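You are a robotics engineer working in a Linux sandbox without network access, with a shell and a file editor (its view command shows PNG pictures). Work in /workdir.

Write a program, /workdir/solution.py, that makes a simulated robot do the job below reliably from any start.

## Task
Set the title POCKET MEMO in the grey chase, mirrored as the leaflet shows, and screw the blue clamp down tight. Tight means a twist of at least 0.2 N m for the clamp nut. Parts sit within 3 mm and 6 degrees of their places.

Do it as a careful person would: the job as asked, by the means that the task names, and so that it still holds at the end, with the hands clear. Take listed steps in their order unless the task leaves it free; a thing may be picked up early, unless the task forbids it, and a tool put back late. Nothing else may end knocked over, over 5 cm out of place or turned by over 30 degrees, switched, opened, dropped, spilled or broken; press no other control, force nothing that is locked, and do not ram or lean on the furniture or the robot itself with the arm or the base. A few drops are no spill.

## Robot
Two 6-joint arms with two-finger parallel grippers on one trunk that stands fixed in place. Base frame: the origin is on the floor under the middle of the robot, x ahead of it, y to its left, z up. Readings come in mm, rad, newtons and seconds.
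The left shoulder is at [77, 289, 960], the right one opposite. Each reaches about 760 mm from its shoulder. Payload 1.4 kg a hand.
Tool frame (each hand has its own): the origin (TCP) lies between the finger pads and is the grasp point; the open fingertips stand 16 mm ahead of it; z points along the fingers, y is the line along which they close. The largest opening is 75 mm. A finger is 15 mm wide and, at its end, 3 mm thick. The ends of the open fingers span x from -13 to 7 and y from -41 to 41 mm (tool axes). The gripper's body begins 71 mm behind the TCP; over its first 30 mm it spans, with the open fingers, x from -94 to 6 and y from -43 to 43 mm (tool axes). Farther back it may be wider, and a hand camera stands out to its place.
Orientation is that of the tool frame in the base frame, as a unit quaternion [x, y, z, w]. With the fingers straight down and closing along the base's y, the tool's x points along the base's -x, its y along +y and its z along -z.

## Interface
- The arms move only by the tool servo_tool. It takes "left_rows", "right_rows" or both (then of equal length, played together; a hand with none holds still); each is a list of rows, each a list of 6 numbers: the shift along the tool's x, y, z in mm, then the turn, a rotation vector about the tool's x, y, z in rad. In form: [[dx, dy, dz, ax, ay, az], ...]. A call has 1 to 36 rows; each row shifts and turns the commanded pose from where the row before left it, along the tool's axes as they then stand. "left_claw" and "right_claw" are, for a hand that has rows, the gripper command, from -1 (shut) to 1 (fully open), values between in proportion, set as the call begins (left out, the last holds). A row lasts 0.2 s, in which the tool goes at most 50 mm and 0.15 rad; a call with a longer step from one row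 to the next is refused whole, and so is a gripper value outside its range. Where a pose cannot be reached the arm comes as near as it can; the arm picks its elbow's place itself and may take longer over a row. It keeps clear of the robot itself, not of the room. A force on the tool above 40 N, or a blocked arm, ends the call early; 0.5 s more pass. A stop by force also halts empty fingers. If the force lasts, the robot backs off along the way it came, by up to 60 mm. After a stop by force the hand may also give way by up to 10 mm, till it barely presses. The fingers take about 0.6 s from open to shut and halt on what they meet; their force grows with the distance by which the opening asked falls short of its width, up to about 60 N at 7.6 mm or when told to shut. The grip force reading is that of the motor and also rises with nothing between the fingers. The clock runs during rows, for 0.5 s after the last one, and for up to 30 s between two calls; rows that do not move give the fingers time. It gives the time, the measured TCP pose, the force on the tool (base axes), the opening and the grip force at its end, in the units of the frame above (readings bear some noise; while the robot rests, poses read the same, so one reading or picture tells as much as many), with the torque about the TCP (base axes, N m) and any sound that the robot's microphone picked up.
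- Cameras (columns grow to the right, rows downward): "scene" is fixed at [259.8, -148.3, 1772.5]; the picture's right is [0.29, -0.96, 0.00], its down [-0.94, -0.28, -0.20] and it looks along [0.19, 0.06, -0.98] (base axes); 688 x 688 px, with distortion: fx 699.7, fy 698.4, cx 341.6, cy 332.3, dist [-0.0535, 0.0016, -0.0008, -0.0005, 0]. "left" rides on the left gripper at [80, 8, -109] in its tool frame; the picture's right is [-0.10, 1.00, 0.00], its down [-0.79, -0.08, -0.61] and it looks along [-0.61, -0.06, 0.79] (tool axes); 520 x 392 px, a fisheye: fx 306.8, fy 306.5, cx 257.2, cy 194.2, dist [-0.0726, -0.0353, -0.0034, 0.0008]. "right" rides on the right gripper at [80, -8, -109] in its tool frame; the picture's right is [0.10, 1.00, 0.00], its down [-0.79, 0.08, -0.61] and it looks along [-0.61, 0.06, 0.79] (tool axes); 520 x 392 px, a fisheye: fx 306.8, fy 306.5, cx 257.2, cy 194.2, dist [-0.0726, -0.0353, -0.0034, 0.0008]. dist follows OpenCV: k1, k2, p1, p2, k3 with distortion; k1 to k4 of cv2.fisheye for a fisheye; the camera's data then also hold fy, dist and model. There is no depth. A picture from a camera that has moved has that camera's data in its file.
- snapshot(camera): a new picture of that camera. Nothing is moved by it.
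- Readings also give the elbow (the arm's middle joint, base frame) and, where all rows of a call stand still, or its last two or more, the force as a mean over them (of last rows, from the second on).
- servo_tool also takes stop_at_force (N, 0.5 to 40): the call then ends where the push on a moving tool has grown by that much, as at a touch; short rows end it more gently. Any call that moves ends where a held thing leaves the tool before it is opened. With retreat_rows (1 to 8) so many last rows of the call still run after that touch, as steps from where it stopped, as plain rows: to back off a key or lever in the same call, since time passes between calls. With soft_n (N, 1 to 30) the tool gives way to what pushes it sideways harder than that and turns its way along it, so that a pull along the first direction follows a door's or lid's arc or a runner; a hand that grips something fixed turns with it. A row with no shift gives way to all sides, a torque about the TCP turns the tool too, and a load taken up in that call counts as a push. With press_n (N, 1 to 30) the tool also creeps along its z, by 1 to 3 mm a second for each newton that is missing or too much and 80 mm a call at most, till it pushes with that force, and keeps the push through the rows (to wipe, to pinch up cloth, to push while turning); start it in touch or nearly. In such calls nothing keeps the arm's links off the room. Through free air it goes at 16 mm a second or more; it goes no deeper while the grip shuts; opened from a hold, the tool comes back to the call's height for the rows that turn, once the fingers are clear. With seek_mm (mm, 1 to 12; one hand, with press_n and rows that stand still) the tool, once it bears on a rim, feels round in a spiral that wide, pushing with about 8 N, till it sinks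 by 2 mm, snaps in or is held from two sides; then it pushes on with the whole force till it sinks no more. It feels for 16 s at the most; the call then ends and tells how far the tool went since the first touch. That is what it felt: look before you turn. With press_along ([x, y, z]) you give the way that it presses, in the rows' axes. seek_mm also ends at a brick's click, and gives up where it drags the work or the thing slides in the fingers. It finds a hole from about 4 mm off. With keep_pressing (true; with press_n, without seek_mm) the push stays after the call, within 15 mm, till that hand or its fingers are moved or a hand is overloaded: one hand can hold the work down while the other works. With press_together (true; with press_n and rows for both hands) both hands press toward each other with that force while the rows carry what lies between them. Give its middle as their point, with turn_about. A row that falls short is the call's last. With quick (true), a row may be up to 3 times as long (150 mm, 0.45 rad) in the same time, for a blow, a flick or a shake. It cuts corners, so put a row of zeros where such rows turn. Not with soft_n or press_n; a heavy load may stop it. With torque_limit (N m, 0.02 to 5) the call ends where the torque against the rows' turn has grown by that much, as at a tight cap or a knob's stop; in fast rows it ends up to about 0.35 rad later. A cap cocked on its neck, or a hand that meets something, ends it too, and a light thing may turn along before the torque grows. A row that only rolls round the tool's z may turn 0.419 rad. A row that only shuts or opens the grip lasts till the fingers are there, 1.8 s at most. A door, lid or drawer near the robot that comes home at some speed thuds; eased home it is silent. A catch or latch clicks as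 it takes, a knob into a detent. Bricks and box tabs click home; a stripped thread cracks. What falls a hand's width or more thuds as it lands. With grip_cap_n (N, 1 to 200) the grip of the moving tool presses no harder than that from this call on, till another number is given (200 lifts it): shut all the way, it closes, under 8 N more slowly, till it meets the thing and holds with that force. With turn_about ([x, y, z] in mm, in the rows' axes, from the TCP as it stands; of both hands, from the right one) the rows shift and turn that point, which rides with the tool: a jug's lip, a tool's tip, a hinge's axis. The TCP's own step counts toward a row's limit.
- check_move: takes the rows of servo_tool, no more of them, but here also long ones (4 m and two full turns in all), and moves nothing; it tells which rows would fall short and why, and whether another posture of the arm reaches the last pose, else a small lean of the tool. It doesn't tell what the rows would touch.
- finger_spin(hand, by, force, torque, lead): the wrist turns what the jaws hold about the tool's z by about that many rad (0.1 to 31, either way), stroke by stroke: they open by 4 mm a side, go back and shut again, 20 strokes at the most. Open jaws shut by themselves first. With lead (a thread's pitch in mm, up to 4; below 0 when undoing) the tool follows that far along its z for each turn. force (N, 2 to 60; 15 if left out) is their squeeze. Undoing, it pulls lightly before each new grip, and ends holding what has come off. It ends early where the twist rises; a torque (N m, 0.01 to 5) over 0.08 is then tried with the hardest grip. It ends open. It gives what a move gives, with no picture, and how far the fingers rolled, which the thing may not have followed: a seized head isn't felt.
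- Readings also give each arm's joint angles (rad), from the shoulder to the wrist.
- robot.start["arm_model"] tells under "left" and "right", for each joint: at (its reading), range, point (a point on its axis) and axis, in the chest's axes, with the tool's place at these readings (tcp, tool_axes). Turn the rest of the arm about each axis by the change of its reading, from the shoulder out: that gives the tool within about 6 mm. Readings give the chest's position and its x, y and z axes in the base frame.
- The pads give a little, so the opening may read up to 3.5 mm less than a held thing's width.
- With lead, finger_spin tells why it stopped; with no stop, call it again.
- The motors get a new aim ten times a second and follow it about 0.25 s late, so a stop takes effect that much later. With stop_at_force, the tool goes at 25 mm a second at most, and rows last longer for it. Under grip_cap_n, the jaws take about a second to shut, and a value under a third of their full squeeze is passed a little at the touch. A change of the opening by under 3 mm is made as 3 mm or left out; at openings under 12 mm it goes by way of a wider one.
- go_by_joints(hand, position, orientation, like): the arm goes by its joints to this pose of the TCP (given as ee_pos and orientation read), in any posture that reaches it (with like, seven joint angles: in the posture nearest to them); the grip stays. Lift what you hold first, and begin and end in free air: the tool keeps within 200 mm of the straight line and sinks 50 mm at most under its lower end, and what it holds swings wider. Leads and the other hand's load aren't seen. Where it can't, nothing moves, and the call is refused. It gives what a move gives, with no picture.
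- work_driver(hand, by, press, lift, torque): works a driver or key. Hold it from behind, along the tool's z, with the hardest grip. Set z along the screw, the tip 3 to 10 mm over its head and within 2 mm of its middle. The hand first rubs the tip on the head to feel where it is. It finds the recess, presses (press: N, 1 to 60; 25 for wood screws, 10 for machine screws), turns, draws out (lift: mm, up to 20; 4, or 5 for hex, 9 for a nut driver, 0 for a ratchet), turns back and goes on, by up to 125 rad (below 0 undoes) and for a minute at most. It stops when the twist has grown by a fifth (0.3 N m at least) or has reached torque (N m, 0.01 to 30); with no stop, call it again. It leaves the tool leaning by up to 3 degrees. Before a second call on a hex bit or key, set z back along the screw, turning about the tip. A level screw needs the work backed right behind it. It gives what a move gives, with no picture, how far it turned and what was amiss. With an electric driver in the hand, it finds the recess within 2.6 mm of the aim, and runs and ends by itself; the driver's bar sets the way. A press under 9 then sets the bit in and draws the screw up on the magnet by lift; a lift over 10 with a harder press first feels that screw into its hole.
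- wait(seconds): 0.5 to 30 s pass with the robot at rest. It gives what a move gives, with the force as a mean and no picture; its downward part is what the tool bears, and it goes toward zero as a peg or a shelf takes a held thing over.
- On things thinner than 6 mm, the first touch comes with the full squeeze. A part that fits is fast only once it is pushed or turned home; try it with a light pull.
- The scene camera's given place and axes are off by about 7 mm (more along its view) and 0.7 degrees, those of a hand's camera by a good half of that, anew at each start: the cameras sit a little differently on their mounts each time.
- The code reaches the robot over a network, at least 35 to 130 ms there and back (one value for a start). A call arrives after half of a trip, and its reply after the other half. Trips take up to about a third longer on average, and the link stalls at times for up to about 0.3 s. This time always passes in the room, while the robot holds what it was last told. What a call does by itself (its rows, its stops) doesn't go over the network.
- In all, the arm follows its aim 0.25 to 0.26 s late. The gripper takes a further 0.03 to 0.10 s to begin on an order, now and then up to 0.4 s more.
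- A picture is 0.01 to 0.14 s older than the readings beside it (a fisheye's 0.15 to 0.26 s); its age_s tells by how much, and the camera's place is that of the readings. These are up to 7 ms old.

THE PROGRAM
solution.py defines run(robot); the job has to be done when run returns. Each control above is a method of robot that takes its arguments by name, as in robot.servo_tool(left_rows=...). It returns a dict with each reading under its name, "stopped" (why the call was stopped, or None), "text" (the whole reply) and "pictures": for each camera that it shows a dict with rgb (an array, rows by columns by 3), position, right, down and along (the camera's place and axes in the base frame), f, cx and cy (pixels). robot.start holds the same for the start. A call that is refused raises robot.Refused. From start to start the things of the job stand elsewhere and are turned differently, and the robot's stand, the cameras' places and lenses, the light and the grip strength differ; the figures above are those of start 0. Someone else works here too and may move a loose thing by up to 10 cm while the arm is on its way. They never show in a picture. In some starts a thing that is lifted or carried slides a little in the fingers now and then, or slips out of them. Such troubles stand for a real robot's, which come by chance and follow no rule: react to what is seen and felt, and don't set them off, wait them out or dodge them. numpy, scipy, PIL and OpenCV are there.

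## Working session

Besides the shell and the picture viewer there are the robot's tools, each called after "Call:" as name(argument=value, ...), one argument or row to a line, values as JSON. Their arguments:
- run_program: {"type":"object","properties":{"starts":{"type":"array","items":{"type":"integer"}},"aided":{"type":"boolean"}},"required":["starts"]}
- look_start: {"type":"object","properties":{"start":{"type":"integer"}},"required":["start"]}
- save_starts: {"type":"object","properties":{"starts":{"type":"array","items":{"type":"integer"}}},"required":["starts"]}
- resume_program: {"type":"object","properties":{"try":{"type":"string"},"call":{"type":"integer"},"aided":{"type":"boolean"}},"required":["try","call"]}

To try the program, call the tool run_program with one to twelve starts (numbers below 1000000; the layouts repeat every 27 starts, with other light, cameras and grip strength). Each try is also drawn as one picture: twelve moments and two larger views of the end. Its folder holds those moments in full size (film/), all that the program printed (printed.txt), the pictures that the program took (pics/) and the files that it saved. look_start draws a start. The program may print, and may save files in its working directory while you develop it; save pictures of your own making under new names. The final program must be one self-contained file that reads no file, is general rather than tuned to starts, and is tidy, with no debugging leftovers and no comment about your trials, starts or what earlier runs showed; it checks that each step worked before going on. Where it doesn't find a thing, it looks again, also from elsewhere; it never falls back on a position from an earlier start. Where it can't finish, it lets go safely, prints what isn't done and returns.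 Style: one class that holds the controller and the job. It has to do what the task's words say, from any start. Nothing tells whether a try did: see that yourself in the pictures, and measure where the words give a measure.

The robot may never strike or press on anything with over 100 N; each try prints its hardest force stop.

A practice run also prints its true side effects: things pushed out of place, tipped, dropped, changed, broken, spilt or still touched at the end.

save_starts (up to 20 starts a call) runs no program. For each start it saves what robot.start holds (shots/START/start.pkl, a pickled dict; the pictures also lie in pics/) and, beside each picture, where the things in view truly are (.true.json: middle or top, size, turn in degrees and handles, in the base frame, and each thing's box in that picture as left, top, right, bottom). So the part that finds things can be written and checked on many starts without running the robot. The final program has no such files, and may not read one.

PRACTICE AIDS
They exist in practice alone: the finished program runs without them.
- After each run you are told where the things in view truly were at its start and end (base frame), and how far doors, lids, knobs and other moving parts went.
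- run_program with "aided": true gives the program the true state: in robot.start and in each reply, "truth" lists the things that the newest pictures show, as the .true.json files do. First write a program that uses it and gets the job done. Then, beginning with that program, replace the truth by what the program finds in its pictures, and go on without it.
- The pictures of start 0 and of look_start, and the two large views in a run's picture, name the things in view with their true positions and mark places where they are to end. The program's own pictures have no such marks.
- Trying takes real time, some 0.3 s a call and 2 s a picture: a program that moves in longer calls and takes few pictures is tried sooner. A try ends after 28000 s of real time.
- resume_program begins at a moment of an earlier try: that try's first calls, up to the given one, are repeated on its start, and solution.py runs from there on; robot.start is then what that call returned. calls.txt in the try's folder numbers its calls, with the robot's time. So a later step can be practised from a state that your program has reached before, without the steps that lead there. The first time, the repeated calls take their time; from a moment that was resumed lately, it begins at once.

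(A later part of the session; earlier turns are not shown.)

View /workdir/v/m0.png

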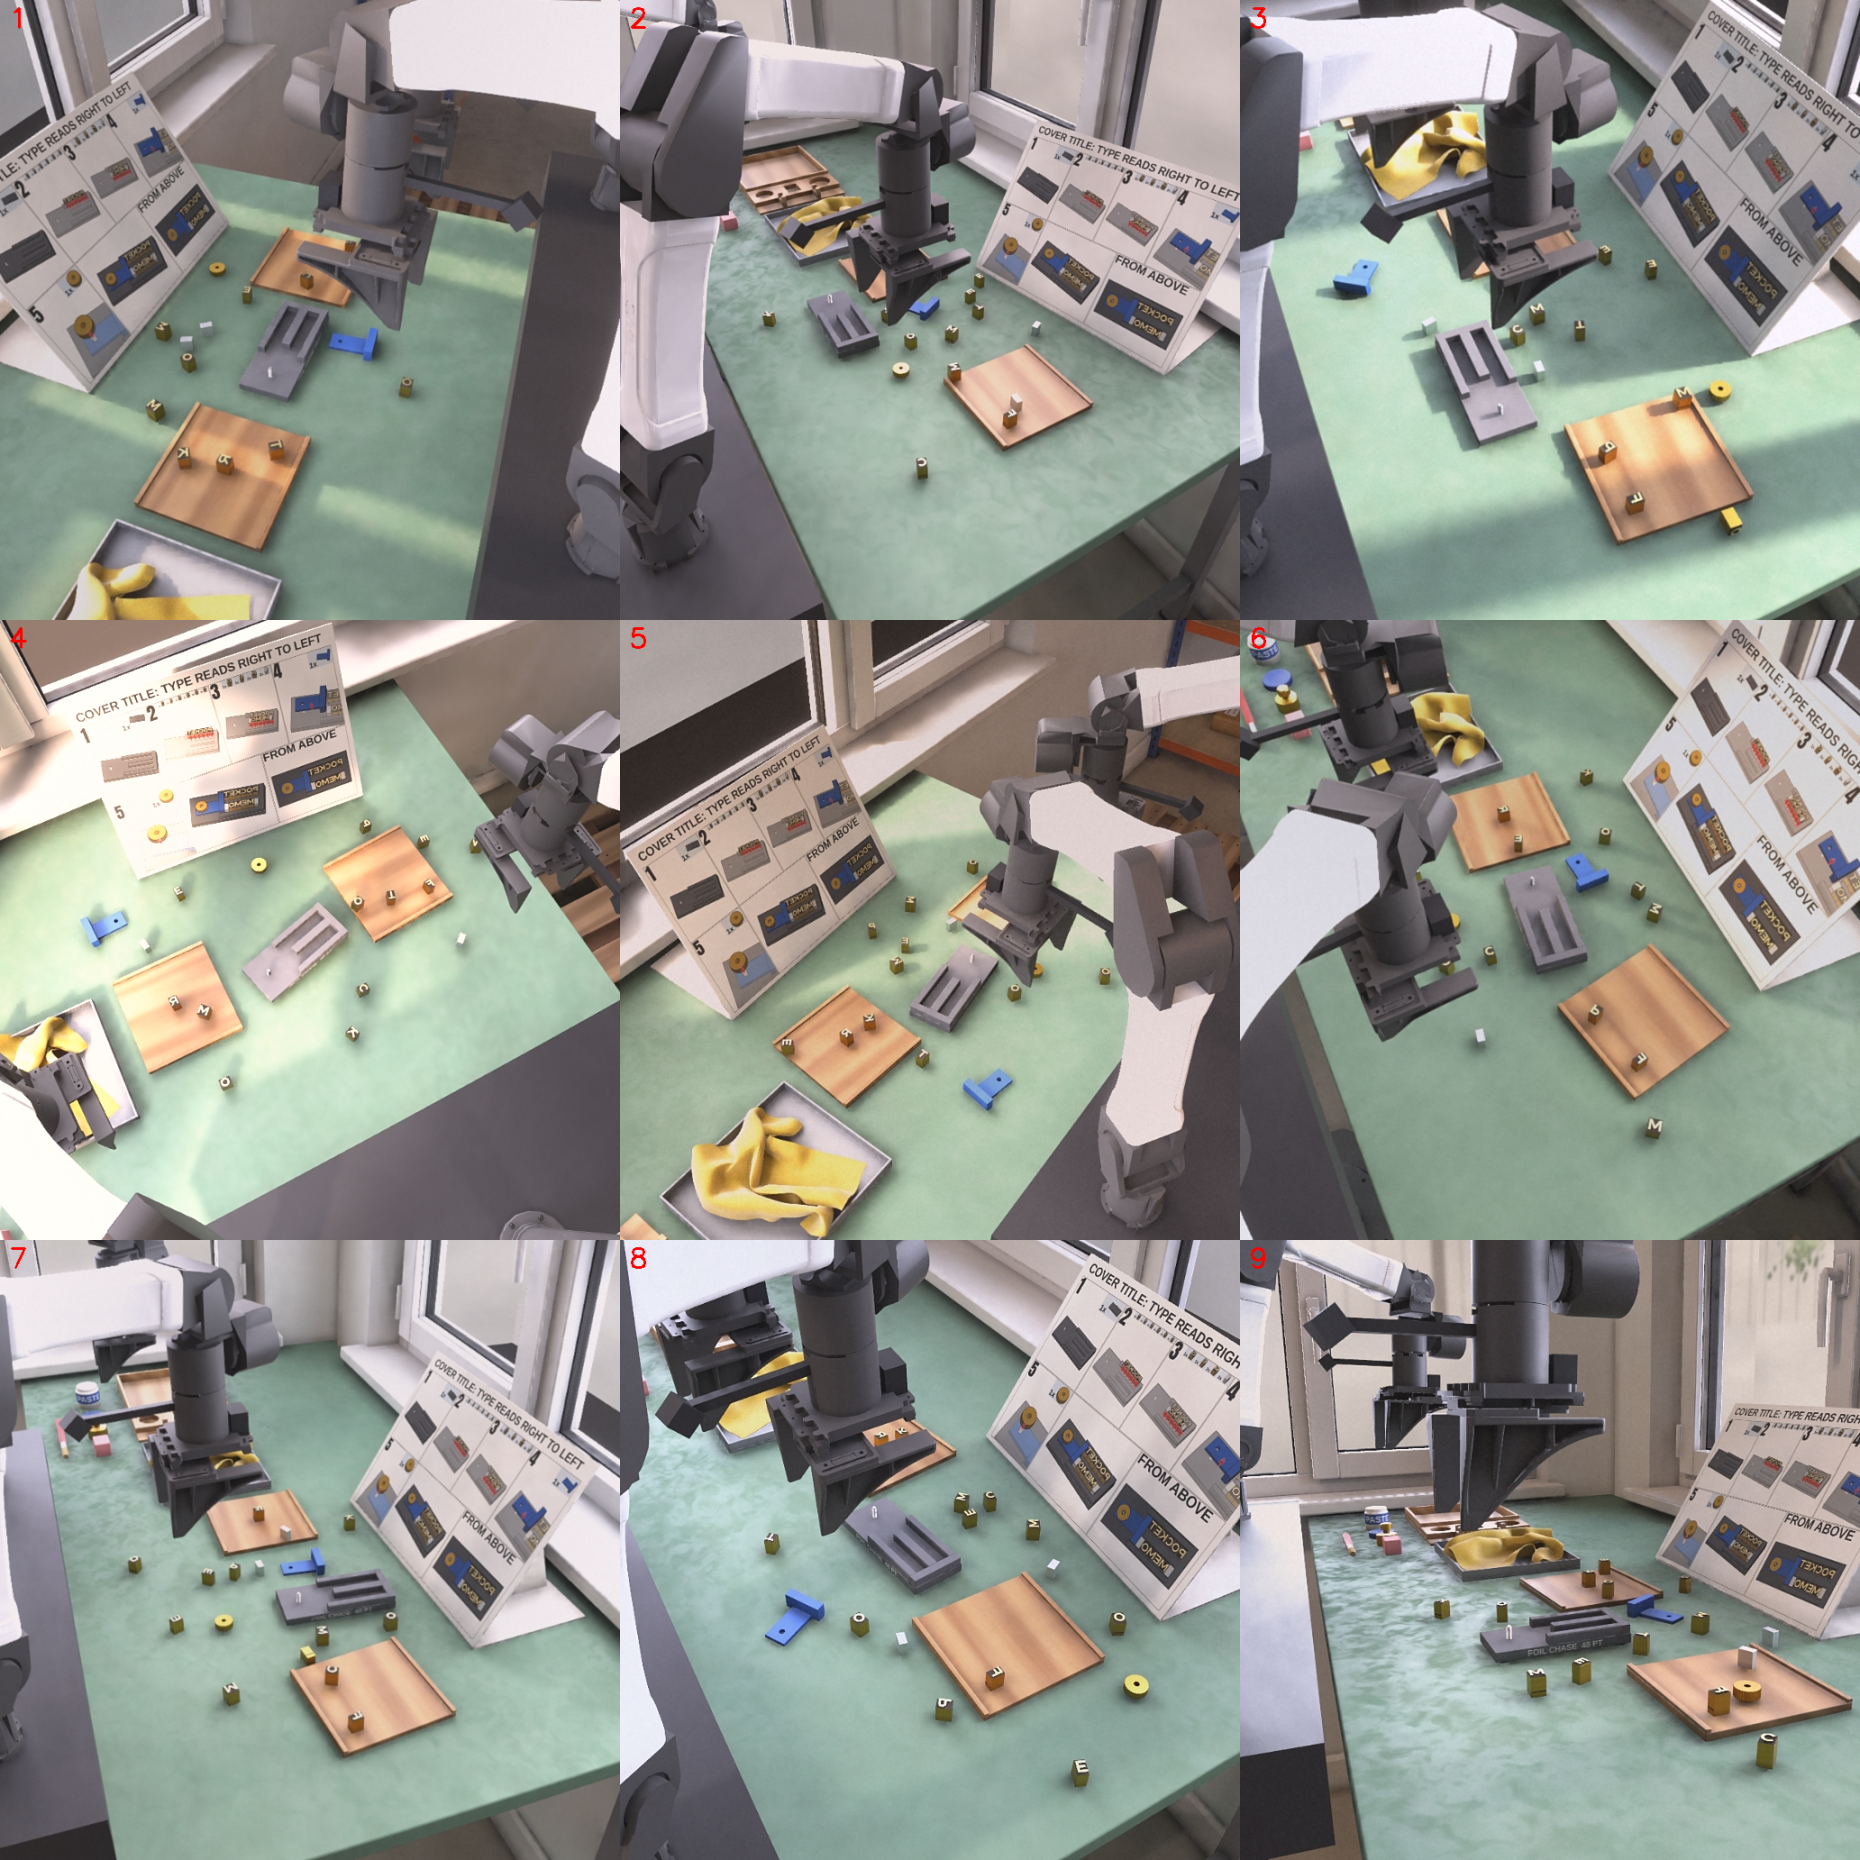

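View /workdir/v/m1.png

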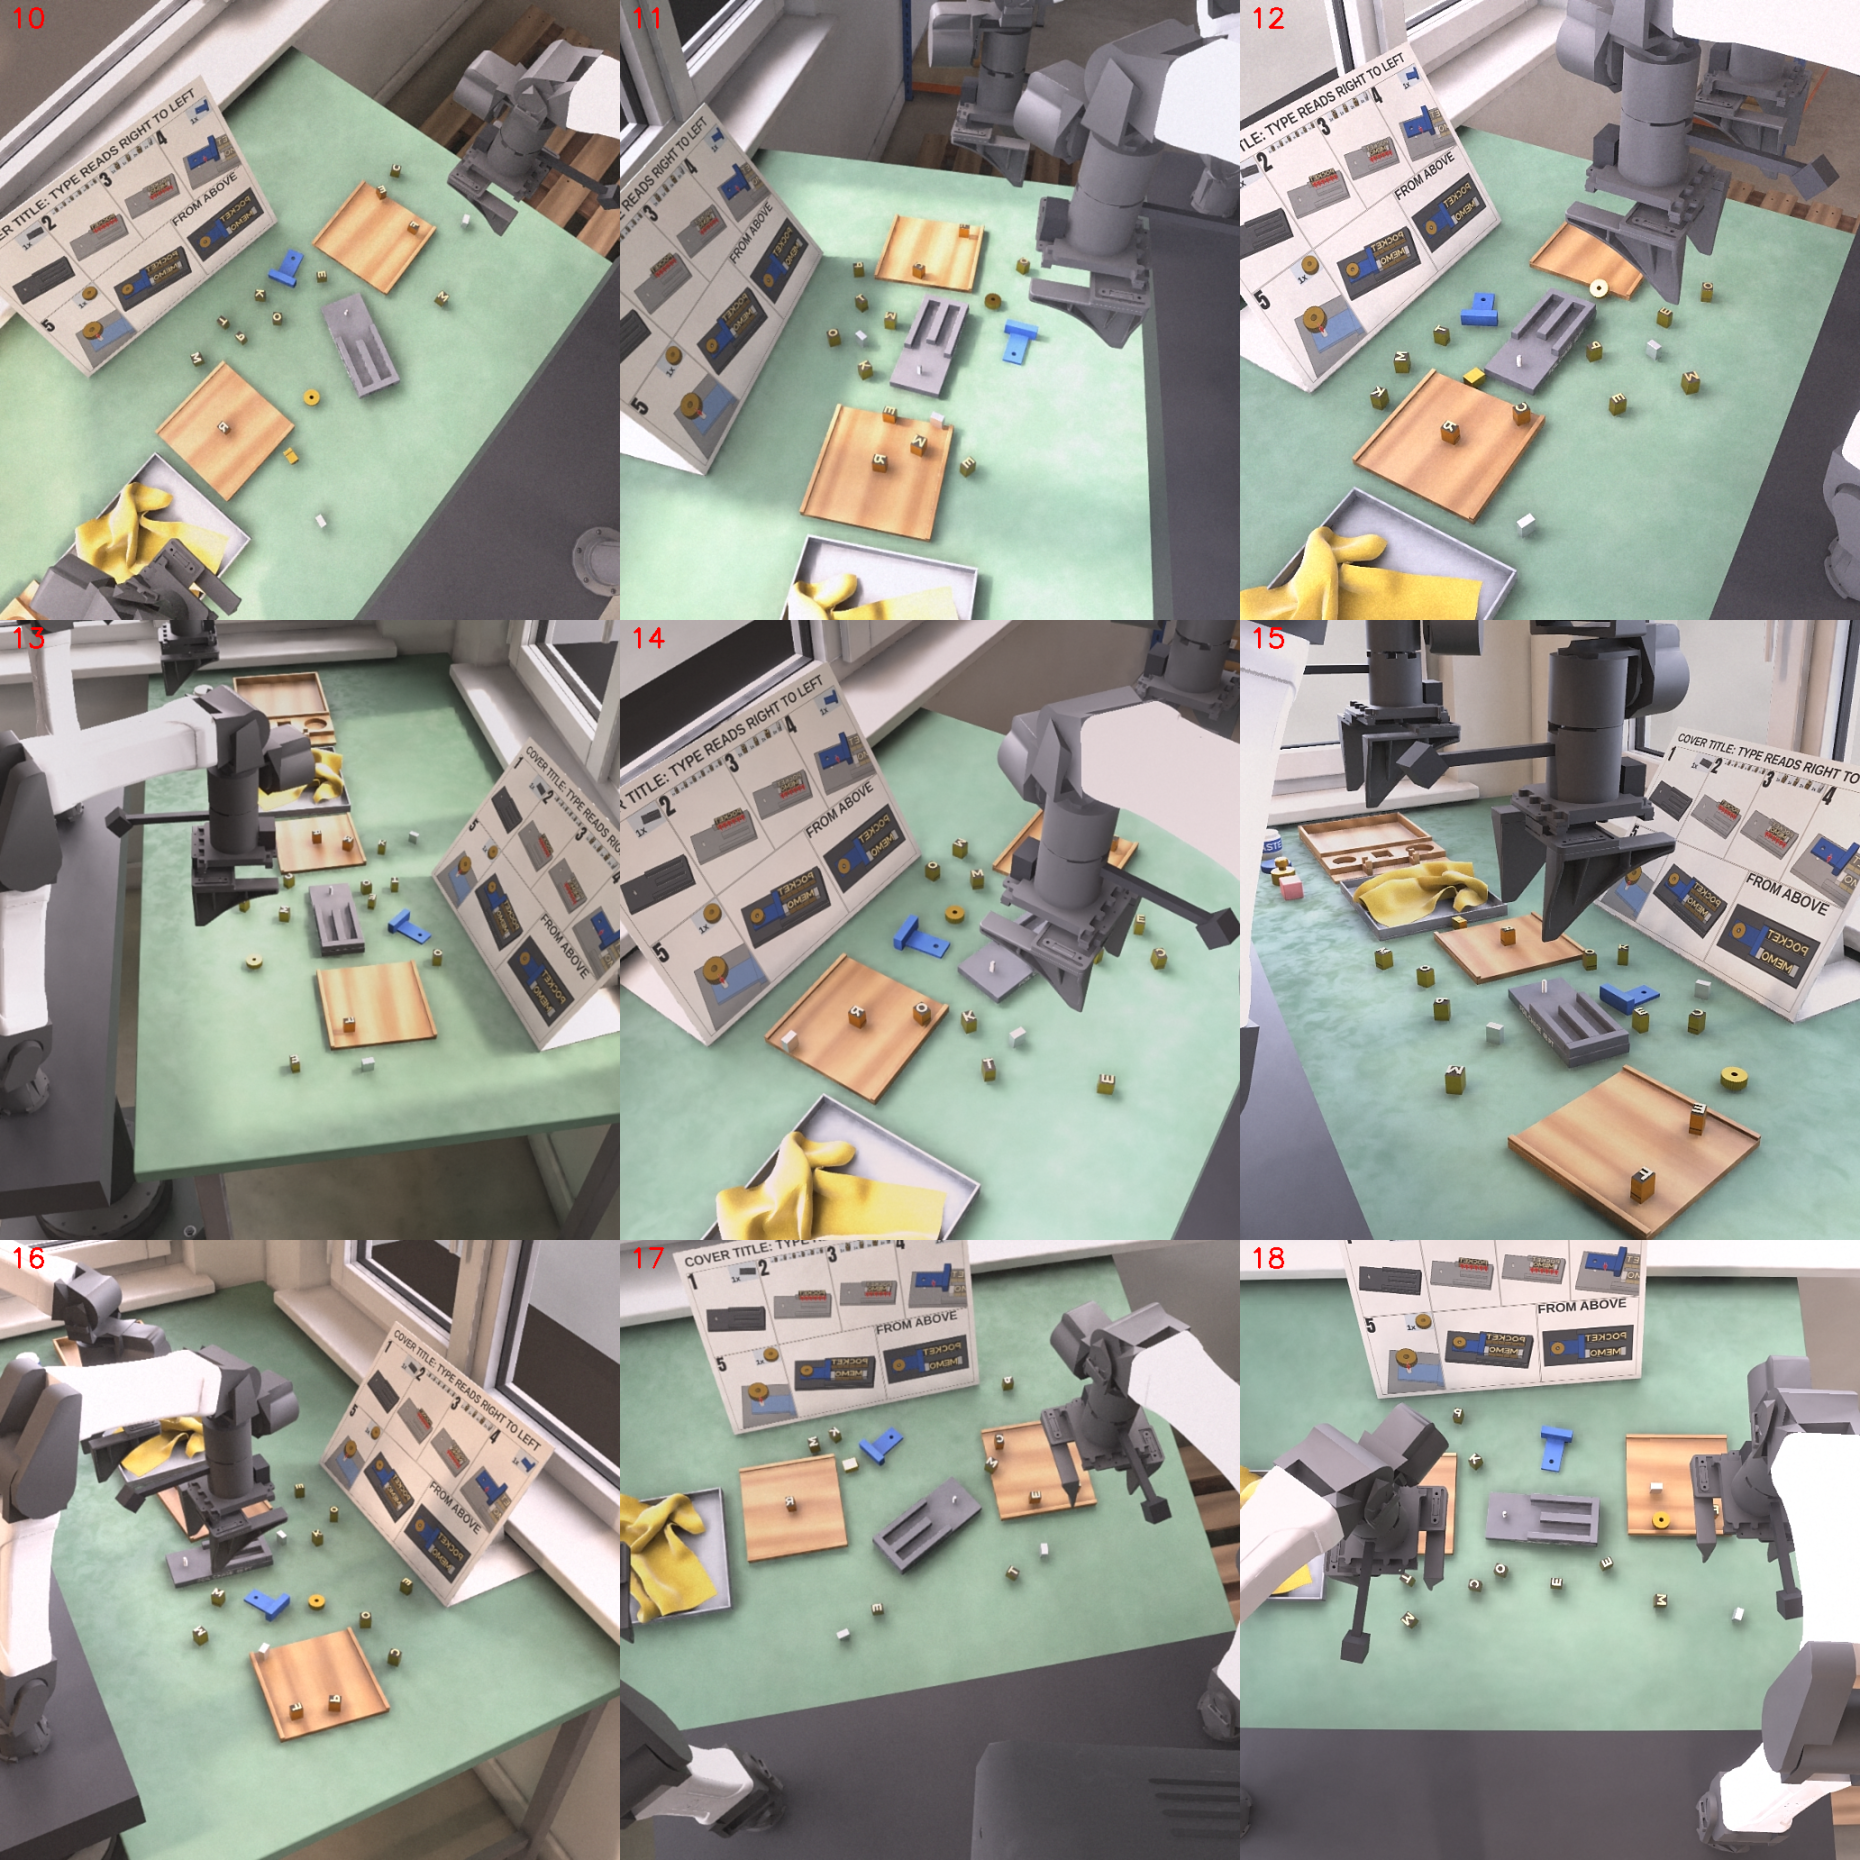

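View /workdir/v/m2.png

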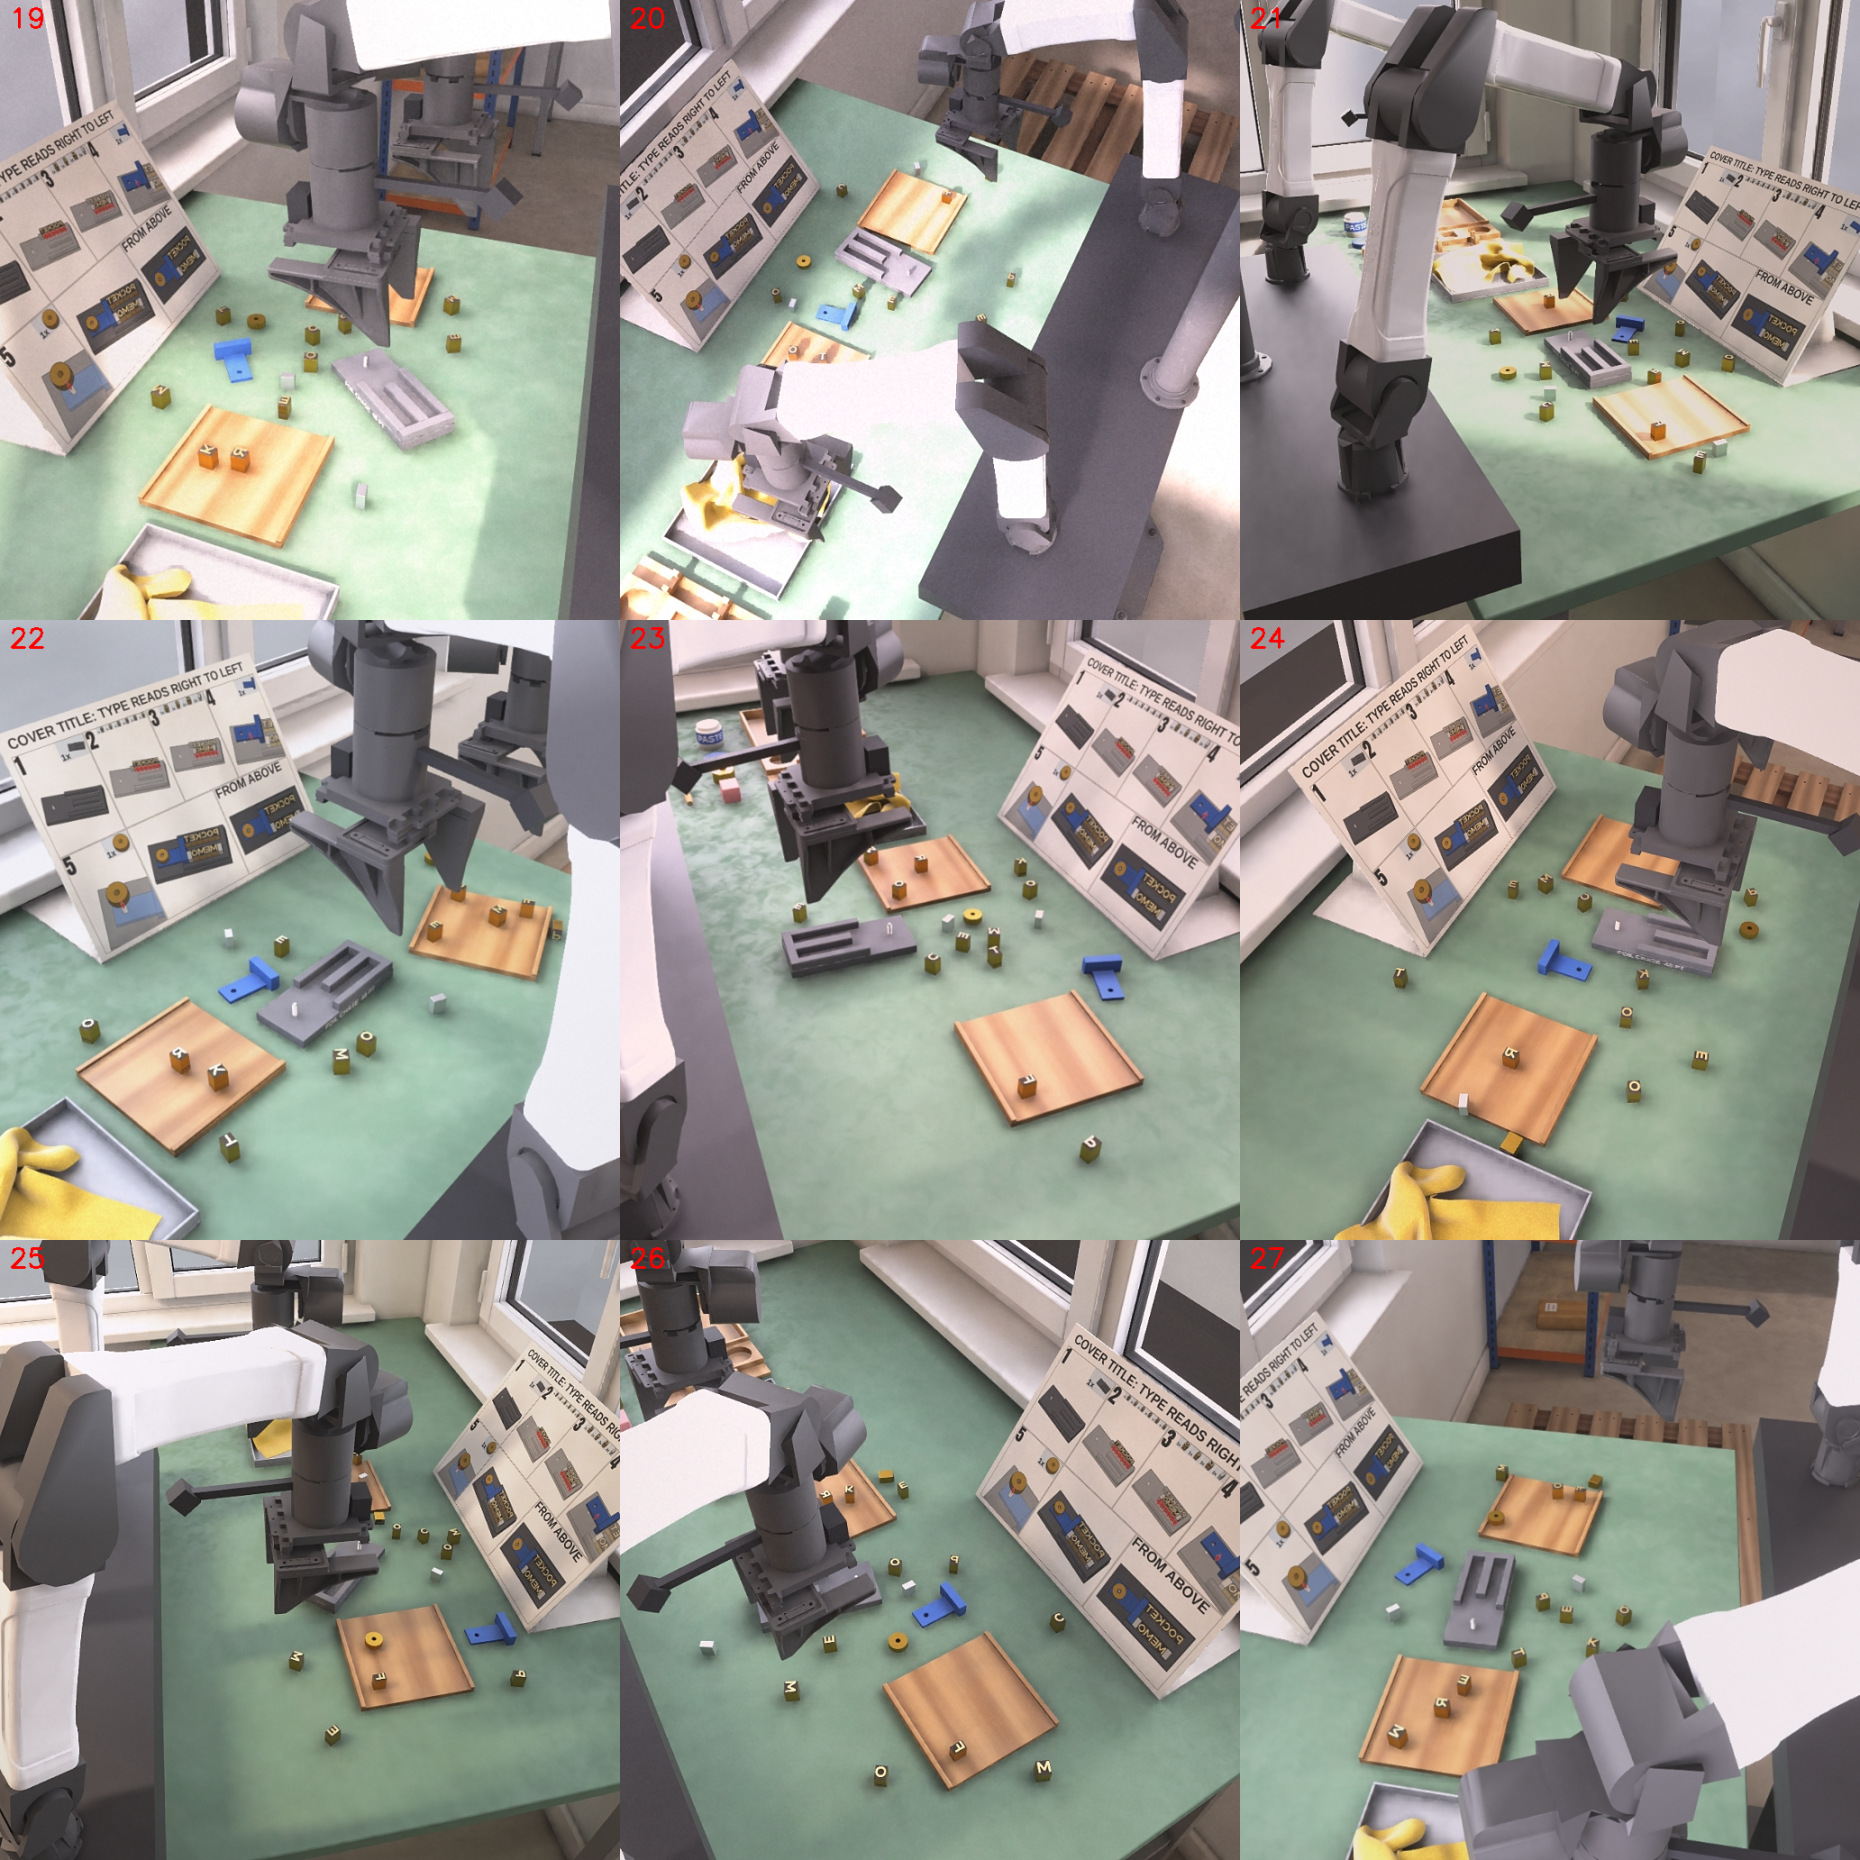

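```bash
cd /workdir; python3 -c "
import pickle,numpy as np
np.set_printoptions(precision=2,suppress=True,linewidth=200)
for s in range(0,40):
    d=pickle.load(open(f'shots/{s}/start.pkl','rb'))
    p=d['pictures']['scene'];l=d['pictures']['left']
    print(s,p['position'].round(),p['along'],p['f'],p['rgb'].shape[:2],'|',l['f'],l['rgb'].shape[:2],l['model'],d['chest position'],np.round(d['left_ee_pos']),np.round(d['right_ee_pos']),d['arm_model']['left']['point'][0])
"
```

```text
0 [ 260. -148. 1772.] [ 0.19  0.06 -0.98] 699.7 (688, 688) | 306.8 (392, 520) fisheye [-0.1, 0.1, 960.0] [316. 113. 960.] [ 286. -563.  961.] [60.0, 300.0, -40.9]
1 [ 221.  631. 1403.] [ 0.26 -0.7  -0.67] 700.4 (688, 688) | 306.8 (392, 520) fisheye [0.0, -0.0, 960.1] [288. 168. 992.] [ 310. -119.  960.] [60.0, 300.0, -40.9]
2 [ 108. -708. 1367.] [ 0.41  0.71 -0.57] 668.1 (688, 688) | 306.8 (392, 520) fisheye [-0.1, -0.1, 959.8] [280. 434. 959.] [ 354. -173.  961.] [60.0, 300.0, -40.9]
3 [ 175. -723. 1505.] [ 0.29  0.65 -0.71] 889.3 (688, 688) | 306.8 (392, 520) fisheye [-0.1, -0.1, 960.0] [318. 111. 961.] [ 348. -184.  961.] [60.0, 300.0, -40.9]
4 [ 130.  213. 1738.] [ 0.35 -0.17 -0.92] 743.9 (688, 688) | 306.8 (392, 520) fisheye [0.2, -0.0, 959.9] [283. 436. 958.] [ 325. -223.  961.] [60.0, 300.0, -40.9]
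5 [ -15.  782. 1720.] [ 0.45 -0.57 -0.69] 889.3 (688, 688) | 306.8 (392, 520) fisheye [-0.1, 0.1, 960.0] [301. 142. 962.] [ 317. -102.  961.] [60.0, 300.0, -40.9]
6 [ 268. -427. 1594.] [ 0.25  0.5  -0.83] 812.4 (688, 688) | 306.8 (392, 520) fisheye [0.2, -0.0, 960.0] [331. 215. 960.] [264. -58. 962.] [60.0, 300.0, -40.9]
7 [ 174. -930. 1497.] [ 0.26  0.79 -0.56] 889.3 (688, 688) | 306.8 (392, 520) fisheye [-0.0, 0.0, 960.0] [284. 429. 959.] [ 291. -162. 1016.] [60.0, 300.0, -40.9]
8 [ 113. -656. 1443.] [ 0.37  0.65 -0.67] 882.2 (688, 688) | 306.8 (392, 520) fisheye [-0.2, 0.2, 960.1] [ 260.   75. 1008.] [ 302. -134. 1005.] [60.0, 300.0, -40.9]
9 [ 153. -807. 1046.] [ 0.34  0.91 -0.22] 769.7 (688, 688) | 306.8 (392, 520) fisheye [-0.0, -0.0, 959.9] [304. 388. 957.] [ 274. -284.  960.] [60.0, 300.0, -40.9]
10 [ 300.  203. 1757.] [ 0.21 -0.25 -0.94] 692.5 (688, 688) | 306.8 (392, 520) fisheye [-0.1, -0.1, 960.0] [303. 384. 959.] [ 336. -298.  960.] [60.0, 300.0, -40.9]
11 [ 367.  533. 1472.] [ 0.13 -0.66 -0.74] 691.3 (688, 688) | 306.8 (392, 520) fisheye [-0.1, 0.1, 959.9] [ 251.  108. 1019.] [ 365. -204.  960.] [60.0, 300.0, -40.9]
12 [ 150.  692. 1421.] [ 0.35 -0.66 -0.67] 818.0 (688, 688) | 306.8 (392, 520) fisheye [0.1, 0.1, 959.9] [ 282.  178. 1014.] [ 260.  -74. 1004.] [60.0, 300.0, -40.9]
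13 [ 347. -901. 1684.] [ 0.1   0.73 -0.67] 889.3 (688, 688) | 306.8 (392, 520) fisheye [0.1, 0.0, 960.1] [ 264.  462. 1021.] [ 301. -144. 1026.] [60.0, 300.0, -40.9]
14 [ 186.  563. 1518.] [ 0.37 -0.59 -0.72] 889.3 (688, 688) | 306.8 (392, 520) fisheye [-0.2, -0.1, 959.9] [319.  93. 960.] [ 325. -222. 1006.] [60.0, 300.0, -40.9]
15 [ 108. -670. 1180.] [ 0.42  0.82 -0.39] 835.2 (688, 688) | 306.8 (392, 520) fisheye [0.1, -0.0, 960.1] [304. 136. 998.] [ 354. -173.  960.] [60.0, 300.0, -40.9]
16 [ 122. -927. 1678.] [ 0.33  0.65 -0.68] 889.3 (688, 688) | 306.8 (392, 520) fisheye [0.0, 0.1, 960.1] [268.  60. 961.] [ 346. -186.  961.] [60.0, 300.0, -40.9]
17 [  42.   90. 1764.] [ 0.33 -0.06 -0.94] 777.5 (688, 688) | 306.8 (392, 520) fisheye [0.0, -0.1, 959.9] [273. 448. 958.] [ 349. -183.  961.] [60.0, 300.0, -40.9]
18 [ 167.  -99. 1736.] [ 0.27  0.   -0.96] 763.6 (688, 688) | 306.8 (392, 520) fisheye [0.0, -0.0, 960.0] [326.  82. 960.] [ 362. -315.  960.] [60.0, 300.0, -40.9]
19 [ 228.  723. 1320.] [ 0.31 -0.78 -0.55] 806.0 (688, 688) | 306.8 (392, 520) fisheye [-0.0, -0.0, 959.9] [350. 179. 961.] [319. -92. 961.] [60.0, 300.0, -40.9]
20 [  45.  668. 1911.] [ 0.25 -0.51 -0.82] 889.3 (688, 688) | 306.8 (392, 520) fisheye [0.1, 0.1, 959.9] [290. 419. 957.] [ 327. -220.  961.] [60.0, 300.0, -40.9]
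21 [ -52. -969. 1336.] [ 0.38  0.83 -0.4 ] 889.3 (688, 688) | 306.8 (392, 520) fisheye [-0.1, -0.0, 959.9] [286. 422. 957.] [ 343. -197.  960.] [60.0, 300.0, -40.9]
22 [  -6.  632. 1364.] [ 0.54 -0.61 -0.58] 879.1 (688, 688) | 306.8 (392, 520) fisheye [-0.0, 0.1, 960.1] [ 286.  171. 1004.] [ 310. -120.  960.] [60.0, 300.0, -40.9]
23 [ 140. -721. 1411.] [ 0.29  0.74 -0.6 ] 889.3 (688, 688) | 306.8 (392, 520) fisheye [-0.2, 0.1, 959.9] [ 293.  158. 1026.] [260. -83. 999.] [60.0, 300.0, -40.9]
24 [ 260.  624. 1492.] [ 0.28 -0.62 -0.73] 801.7 (688, 688) | 306.8 (392, 520) fisheye [0.1, 0.1, 960.0] [311. 117. 999.] [ 337. -202.  983.] [60.0, 300.0, -40.9]
25 [ 269. -564. 1430.] [ 0.14  0.73 -0.67] 668.5 (688, 688) | 306.8 (392, 520) fisheye [0.0, -0.1, 960.0] [323. 227. 986.] [ 314. -108.  984.] [60.0, 300.0, -40.9]
26 [ 226. -561. 1550.] [ 0.34  0.55 -0.76] 790.4 (688, 688) | 306.8 (392, 520) fisheye [-0.1, 0.0, 959.8] [292. 162. 995.] [ 305. -131.  961.] [60.0, 300.0, -40.9]
27 [ 342.  667. 1530.] [ 0.12 -0.74 -0.66] 852.8 (688, 688) | 306.8 (392, 520) fisheye [-0.2, 0.1, 959.9] [285. 427. 957.] [ 315. -238.  999.] [60.0, 300.0, -40.9]
28 [ 227. -486. 1505.] [ 0.29  0.55 -0.78] 843.6 (688, 688) | 306.8 (392, 520) fisheye [-0.1, 0.1, 960.0] [ 283.  176. 1020.] [ 251. -104. 1019.] [60.0, 300.0, -40.9]
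29 [    7. -1006.  1537.] [ 0.38  0.74 -0.55] 889.3 (688, 688) | 306.8 (392, 520) fisheye [-0.1, -0.1, 960.1] [315. 106. 961.] [ 353. -175.  961.] [60.0, 300.0, -40.9]
30 [  79. -669. 1456.] [ 0.33  0.63 -0.7 ] 748.9 (688, 688) | 306.8 (392, 520) fisheye [-0.2, -0.0, 960.0] [284. 426. 959.] [ 351. -178.  961.] [60.0, 300.0, -40.9]
31 [ -26. -852. 1609.] [ 0.35  0.7  -0.62] 889.3 (688, 688) | 306.8 (392, 520) fisheye [0.0, -0.1, 959.9] [282. 435. 958.] [ 341. -197.  961.] [60.0, 300.0, -40.9]
32 [  -6.  617. 1324.] [ 0.59 -0.6  -0.54] 768.7 (688, 688) | 306.8 (392, 520) fisheye [0.1, -0.0, 959.9] [ 291.  156. 1026.] [262. -76. 986.] [60.0, 300.0, -40.9]
33 [ 213.  678. 1414.] [ 0.29 -0.67 -0.69] 667.5 (688, 688) | 306.8 (392, 520) fisheye [0.0, 0.0, 960.1] [299. 148. 982.] [ 257.  -84. 1010.] [60.0, 300.0, -40.9]
34 [ 170.  335. 1706.] [ 0.27 -0.39 -0.88] 784.7 (688, 688) | 306.8 (392, 520) fisheye [0.0, -0.0, 960.1] [283. 427. 959.] [ 281. -179.  998.] [60.0, 300.0, -40.9]
35 [ 178. -561. 1559.] [ 0.33  0.51 -0.79] 829.0 (688, 688) | 306.8 (392, 520) fisheye [0.2, -0.1, 959.9] [318.  93. 960.] [ 302. -139.  996.] [60.0, 300.0, -40.9]
36 [ 285.   70. 1772.] [ 0.16 -0.09 -0.98] 710.2 (688, 688) | 306.8 (392, 520) fisheye [0.1, 0.1, 960.0] [304. 387. 957.] [ 318. -307.  960.] [60.0, 300.0, -40.9]
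37 [ 168.  226. 1720.] [ 0.33 -0.27 -0.91] 695.9 (688, 688) | 306.8 (392, 520) fisheye [0.1, -0.0, 959.9] [304. 385. 958.] [ 281. -276.  983.] [60.0, 300.0, -40.9]
38 [ 303. -120. 1689.] [ 0.21  0.2  -0.96] 811.9 (688, 688) | 306.8 (392, 520) fisheye [0.1, -0.0, 960.0] [ 302.  149. 1000.] [ 302. -141.  959.] [60.0, 300.0, -40.9]
39 [ 190.  737. 1382.] [ 0.3  -0.7  -0.64] 791.5 (688, 688) | 306.8 (392, 520) fisheye [0.1, 0.1, 959.9] [ 333.  263. 1028.] [265. -58. 961.] [60.0, 300.0, -40.9]
```

```bash
cd /workdir; cat > solution.py <<'EOF'
import numpy as np, pickle, time, os, sys
from scipy.spatial.transform import Rotation as Rot
LOG=[]
def Rdown(yaw,pitch=0):
    return Rot.from_euler('z',yaw,degrees=True).as_matrix()@np.diag([-1.,1,-1])@Rot.from_euler('y',pitch,degrees=True).as_matrix()
class C:
    def __init__(s,robot):
        s.r=robot; s.last=robot.start
        s.cmd={h:s.pose(h) for h in('left','right')}
    def pose(s,h):
        return np.array(s.last[h+'_ee_pos']),Rot.from_quat(s.last[h+'_orientation']).as_matrix()
    def call(s,name,**k):
        t=time.time(); r=getattr(s.r,name)(**k); 
        print(name,'%.2fs'%(time.time()-t),'pics',list(r.get('pictures',{}).keys()),'clock',r.get('clock'),r.get('stopped'))
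        if 'left_ee_pos' in r: s.last=r
        return r
    def move(s,h,p,R,step=30,ang=.12,**k):
        p0,R0=s.cmd[h]; p=np.array(p,float)
        rv=Rot.from_matrix(R0.T@R).as_rotvec()
        n=int(max(1,np.ceil(np.linalg.norm(p-p0)/step),np.ceil(np.linalg.norm(rv)/ang)))
        rows=[];Rc=R0
        for i in range(n):
            rows.append(list(Rc.T@(p-p0)/n)+list(rv/n)); Rc=Rc@Rot.from_rotvec(rv/n).as_matrix()
        r=s.call('servo_tool',**{h+'_rows':[[float(x) for x in w] for w in rows]},**k)
        s.cmd[h]=(p,R)
        pm,Rm=s.pose(h)
        print('  cmd',p.round(1),'err',(pm-p).round(1),np.degrees(Rot.from_matrix(Rm@R.T).as_rotvec()).round(2),'F',r[h+'_wrist_force'],r[h+'_joint angles'])
        return r
    def snap(s,cam,tag=''):
        r=s.call('snapshot',camera=cam)
        d={k:v for k,v in r.items() if k!='pictures'}
        d['pic']=dict(r['pictures'][cam]); d['cam']=cam; d['tag']=tag; d['last']={k:v for k,v in s.last.items() if k!='pictures'}
        LOG.append(d); return r
def run(robot):
    print(os.getcwd(),os.cpu_count(),[m for m in dir(robot) if not m.startswith('_')])
    c=C(robot)
    print(robot.start.get('truth'))
    r=c.move('left',[420,50,900],Rdown(0)); print(r['text']); print(r.keys())
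    r=c.snap('left'); print(r['text'],r.keys())
    r=c.call('wait',seconds=1); print(r['text'])
    for p,y in [([520,-64,880],0),([540,-64,830],0),([540,-64,830],-45),([540,-110,830],-90),([540,-20,830],-90),([540,-64,830],-130),([540,-64,830],30),([450,-64,810],0),([400,-30,810],0),([620,-100,830],-20)]:
        c.move('left',p,Rdown(y)); c.snap('left')
    c.move('left',[450,0,860],Rdown(0))
    for cl in (0.5,0,-0.5,-1):
        r=c.move('left',[450,0,860],Rdown(0),left_claw=cl); r=c.call('wait',seconds=1); print(r['left_grip_width'],r['left_grasp_force']); c.snap('left')
    for i in range(8):
        c.move('left',[450+i+1,0,860],Rdown(0))
    for i in range(8):
        c.move('left',[458-i-1,0,860],Rdown(0))
    for i in range(8):
        c.move('left',[450,i+1,860],Rdown(0))
    for i in range(8):
        c.move('left',[450,8,860-i-1],Rdown(0))
    c.snap('scene')
    pickle.dump(LOG,open('log.pkl','wb'))
EOF
```

```text
(no output)
```

Call:
run_program(
  starts=[0],
  aided=true,
)

```text
start 0: the program ran to its end; ended at 63 s after 69 calls; force stops 0; side effects: none; picture: runs/003_start0/film.png
truly, at the start (base frame, mm): type chase middle [541.0, -64.0, 755.0], turned -88.0 degrees; letter p block middle [456.0, -72.0, 752.0], turned 122.0 degrees; letter o block middle [471.0, -311.0, 760.0], turned -76.0 degrees; letter c block middle [415.0, -364.0, 746.0], turned -179.0 degrees; letter k block middle [378.0, -1.0, 752.0], turned -11.0 degrees; letter e block middle [420.0, -54.0, 752.0], turned 92.0 degrees; letter t block middle [470.0, 31.0, 752.0], turned 121.0 degrees; type spacer middle [654.0, -19.0, 750.0], turned -44.0 degrees; letter m block middle [586.0, 178.0, 760.0], turned 72.0 degrees; letter e block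 middle [527.0, 92.0, 760.0], turned 169.0 degrees; letter m block middle [571.0, -353.0, 752.0], turned -98.0 degrees; letter o block middle [343.0, -65.0, 752.0], turned 138.0 degrees; type spacer middle [411.0, -118.0, 750.0], turned -115.0 degrees; line clamp middle [649.0, -115.0, 750.0], turned -121.0 degrees; clamp nut middle [556.0, -232.0, 755.0], turned 81.0 degrees; letter r block middle [545.0, 130.0, 760.0], turned -90.0 degrees
truly, at the end (base frame, mm): type chase middle [541.0, -64.0, 755.0], turned -88.0 degrees; letter p block middle [456.0, -72.0, 752.0], turned 122.0 degrees; letter o block middle [471.0, -311.0, 760.0], turned -76.0 degrees; letter c block middle [415.0, -364.0, 746.0], turned -179.0 degrees; letter k block middle [378.0, -1.0, 752.0], turned -11.0 degrees; letter e block middle [420.0, -54.0, 752.0], turned 92.0 degrees; letter t block middle [470.0, 31.0, 752.0], turned 121.0 degrees; type spacer middle [654.0, -19.0, 750.0], turned -44.0 degrees; letter m block middle [586.0, 178.0, 760.0], turned 72.0 degrees; letter e block middle [527.0, 92.0, 760.0], turned 169.0 degrees; letter m block middle [571.0, -353.0, 752.0], turned -98.0 degrees; letter o block middle [343.0, -65.0, 752.0], turned 138.0 degrees; type spacer middle [411.0, -118.0, 750.0], turned -115.0 degrees; line clamp middle [649.0, -115.0, 750.0], turned -121.0 degrees; clamp nut middle [556.0, -232.0, 755.0], turned 81.0 degrees; letter r block middle [545.0, 130.0, 760.0], turned -90.0 degrees
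cmd [450.   3. 860.] err [-136.    46.5    8.8] [ 0.71  0.35 44.92] F [2.0, -0.2, -0.4] [0.656, 0.422, 0.0, 1.761, 0.974, 1.573, 1.442]
servo_tool 0.51s pics [] clock 52.6 None
  cmd [450.   4. 860.] err [-137.    46.4    9.3] [ 0.71  0.35 44.92] F [2.1, -1.8, -0.5] [0.656, 0.417, 0.0, 1.768, 0.972, 1.573, 1.442]
servo_tool 0.49s pics [] clock 53.4 None
  cmd [450.   5. 860.] err [-137.    45.3    9.4] [ 0.71  0.35 44.92] F [1.6, -0.2, 0.4] [0.656, 0.415, 0.0, 1.768, 0.97, 1.573, 1.442]
servo_tool 0.50s pics [] clock 54.2 None
  cmd [450.   6. 860.] err [-138.2   45.2    9.6] [ 0.71  0.24 45.03] F [1.4, -0.7, -0.3] [0.656, 0.41, 0.0, 1.775, 0.969, 1.573, 1.442]
servo_tool 0.50s pics [] clock 55.0 None
  cmd [450.   7. 860.] err [-138.7   44.7    9.8] [ 0.71  0.24 45.03] F [1.8, -1.2, -0.3] [0.656, 0.407, 0.0, 1.778, 0.969, 1.573, 1.442]
servo_tool 0.50s pics [] clock 55.9 None
  cmd [450.   8. 860.] err [-139.9   44.5    9.7] [ 0.71  0.35 45.03] F [1.1, -1.6, 0.4] [0.656, 0.403, 0.0, 1.784, 0.967, 1.573, 1.442]
servo_tool 0.53s pics [] clock 56.7 None
  cmd [450.   8. 859.] err [-140.4   44.6   10. ] [ 0.71  0.35 45.03] F [1.9, -0.3, -0.5] [0.656, 0.403, 0.0, 1.789, 0.963, 1.573, 1.442]
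servo_tool 0.89s pics [] clock 57.5 None
  cmd [450.   8. 858.] err [-141.    45.2    9.6] [ 0.71  0.35 45.03] F [2.3, -1.8, 0.7] [0.656, 0.401, 0.0, 1.796, 0.958, 1.573, 1.442]
servo_tool 0.60s pics [] clock 58.4 None
  cmd [450.   8. 857.] err [-140.6   44.9   10.4] [ 0.71  0.24 45.03] F [1.6, -1.1, 0.4] [0.656, 0.401, 0.0, 1.796, 0.955, 1.573, 1.442]
servo_tool 0.55s pics [] clock 59.3 None
  cmd [450.   8. 856.] err [-140.2   44.4   11.2] [ 0.47  0.24 45.03] F [1.3, -1.0, 0.2] [0.656, 0.401, 0.0, 1.796, 0.951, 1.573, 1.442]
servo_tool 0.54s pics [] clock 60.1 None
  cmd [450.   8. 855.] err [-139.8   44.    12.2] [ 0.35  0.12 45.03] F [0.6, -1.3, 0.4] [0.658, 0.401, 0.0, 1.796, 0.949, 1.573, 1.442]
servo_tool 0.54s pics [] clock 60.9 None
  cmd [450.   8. 854.] err [-139.7   43.9   12.9] [ 0.24  0.12 45.03] F [1.3, -0.7, -0.4] [0.658, 0.401, 0.0, 1.798, 0.946, 1.573, 1.442]
servo_tool 0.56s pics [] clock 61.8 None
  cmd [450.   8. 853.] err [-139.4   43.8   13.1] [ 0.24  0.12 45.03] F [0.6, -0.6, -0.1] [0.658, 0.401, 0.0, 1.801, 0.942, 1.573, 1.442]
servo_tool 0.87s pics [] clock 62.6 None
  cmd [450.   8. 852.] err [-139.4   43.4   13.6] [ 0.12 -0.12 45.03] F [0.8, -0.4, 0.0] [0.658, 0.401, 0.0, 1.803, 0.937, 1.573, 1.443]
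snapshot 1.16s pics ['scene'] clock None None
```

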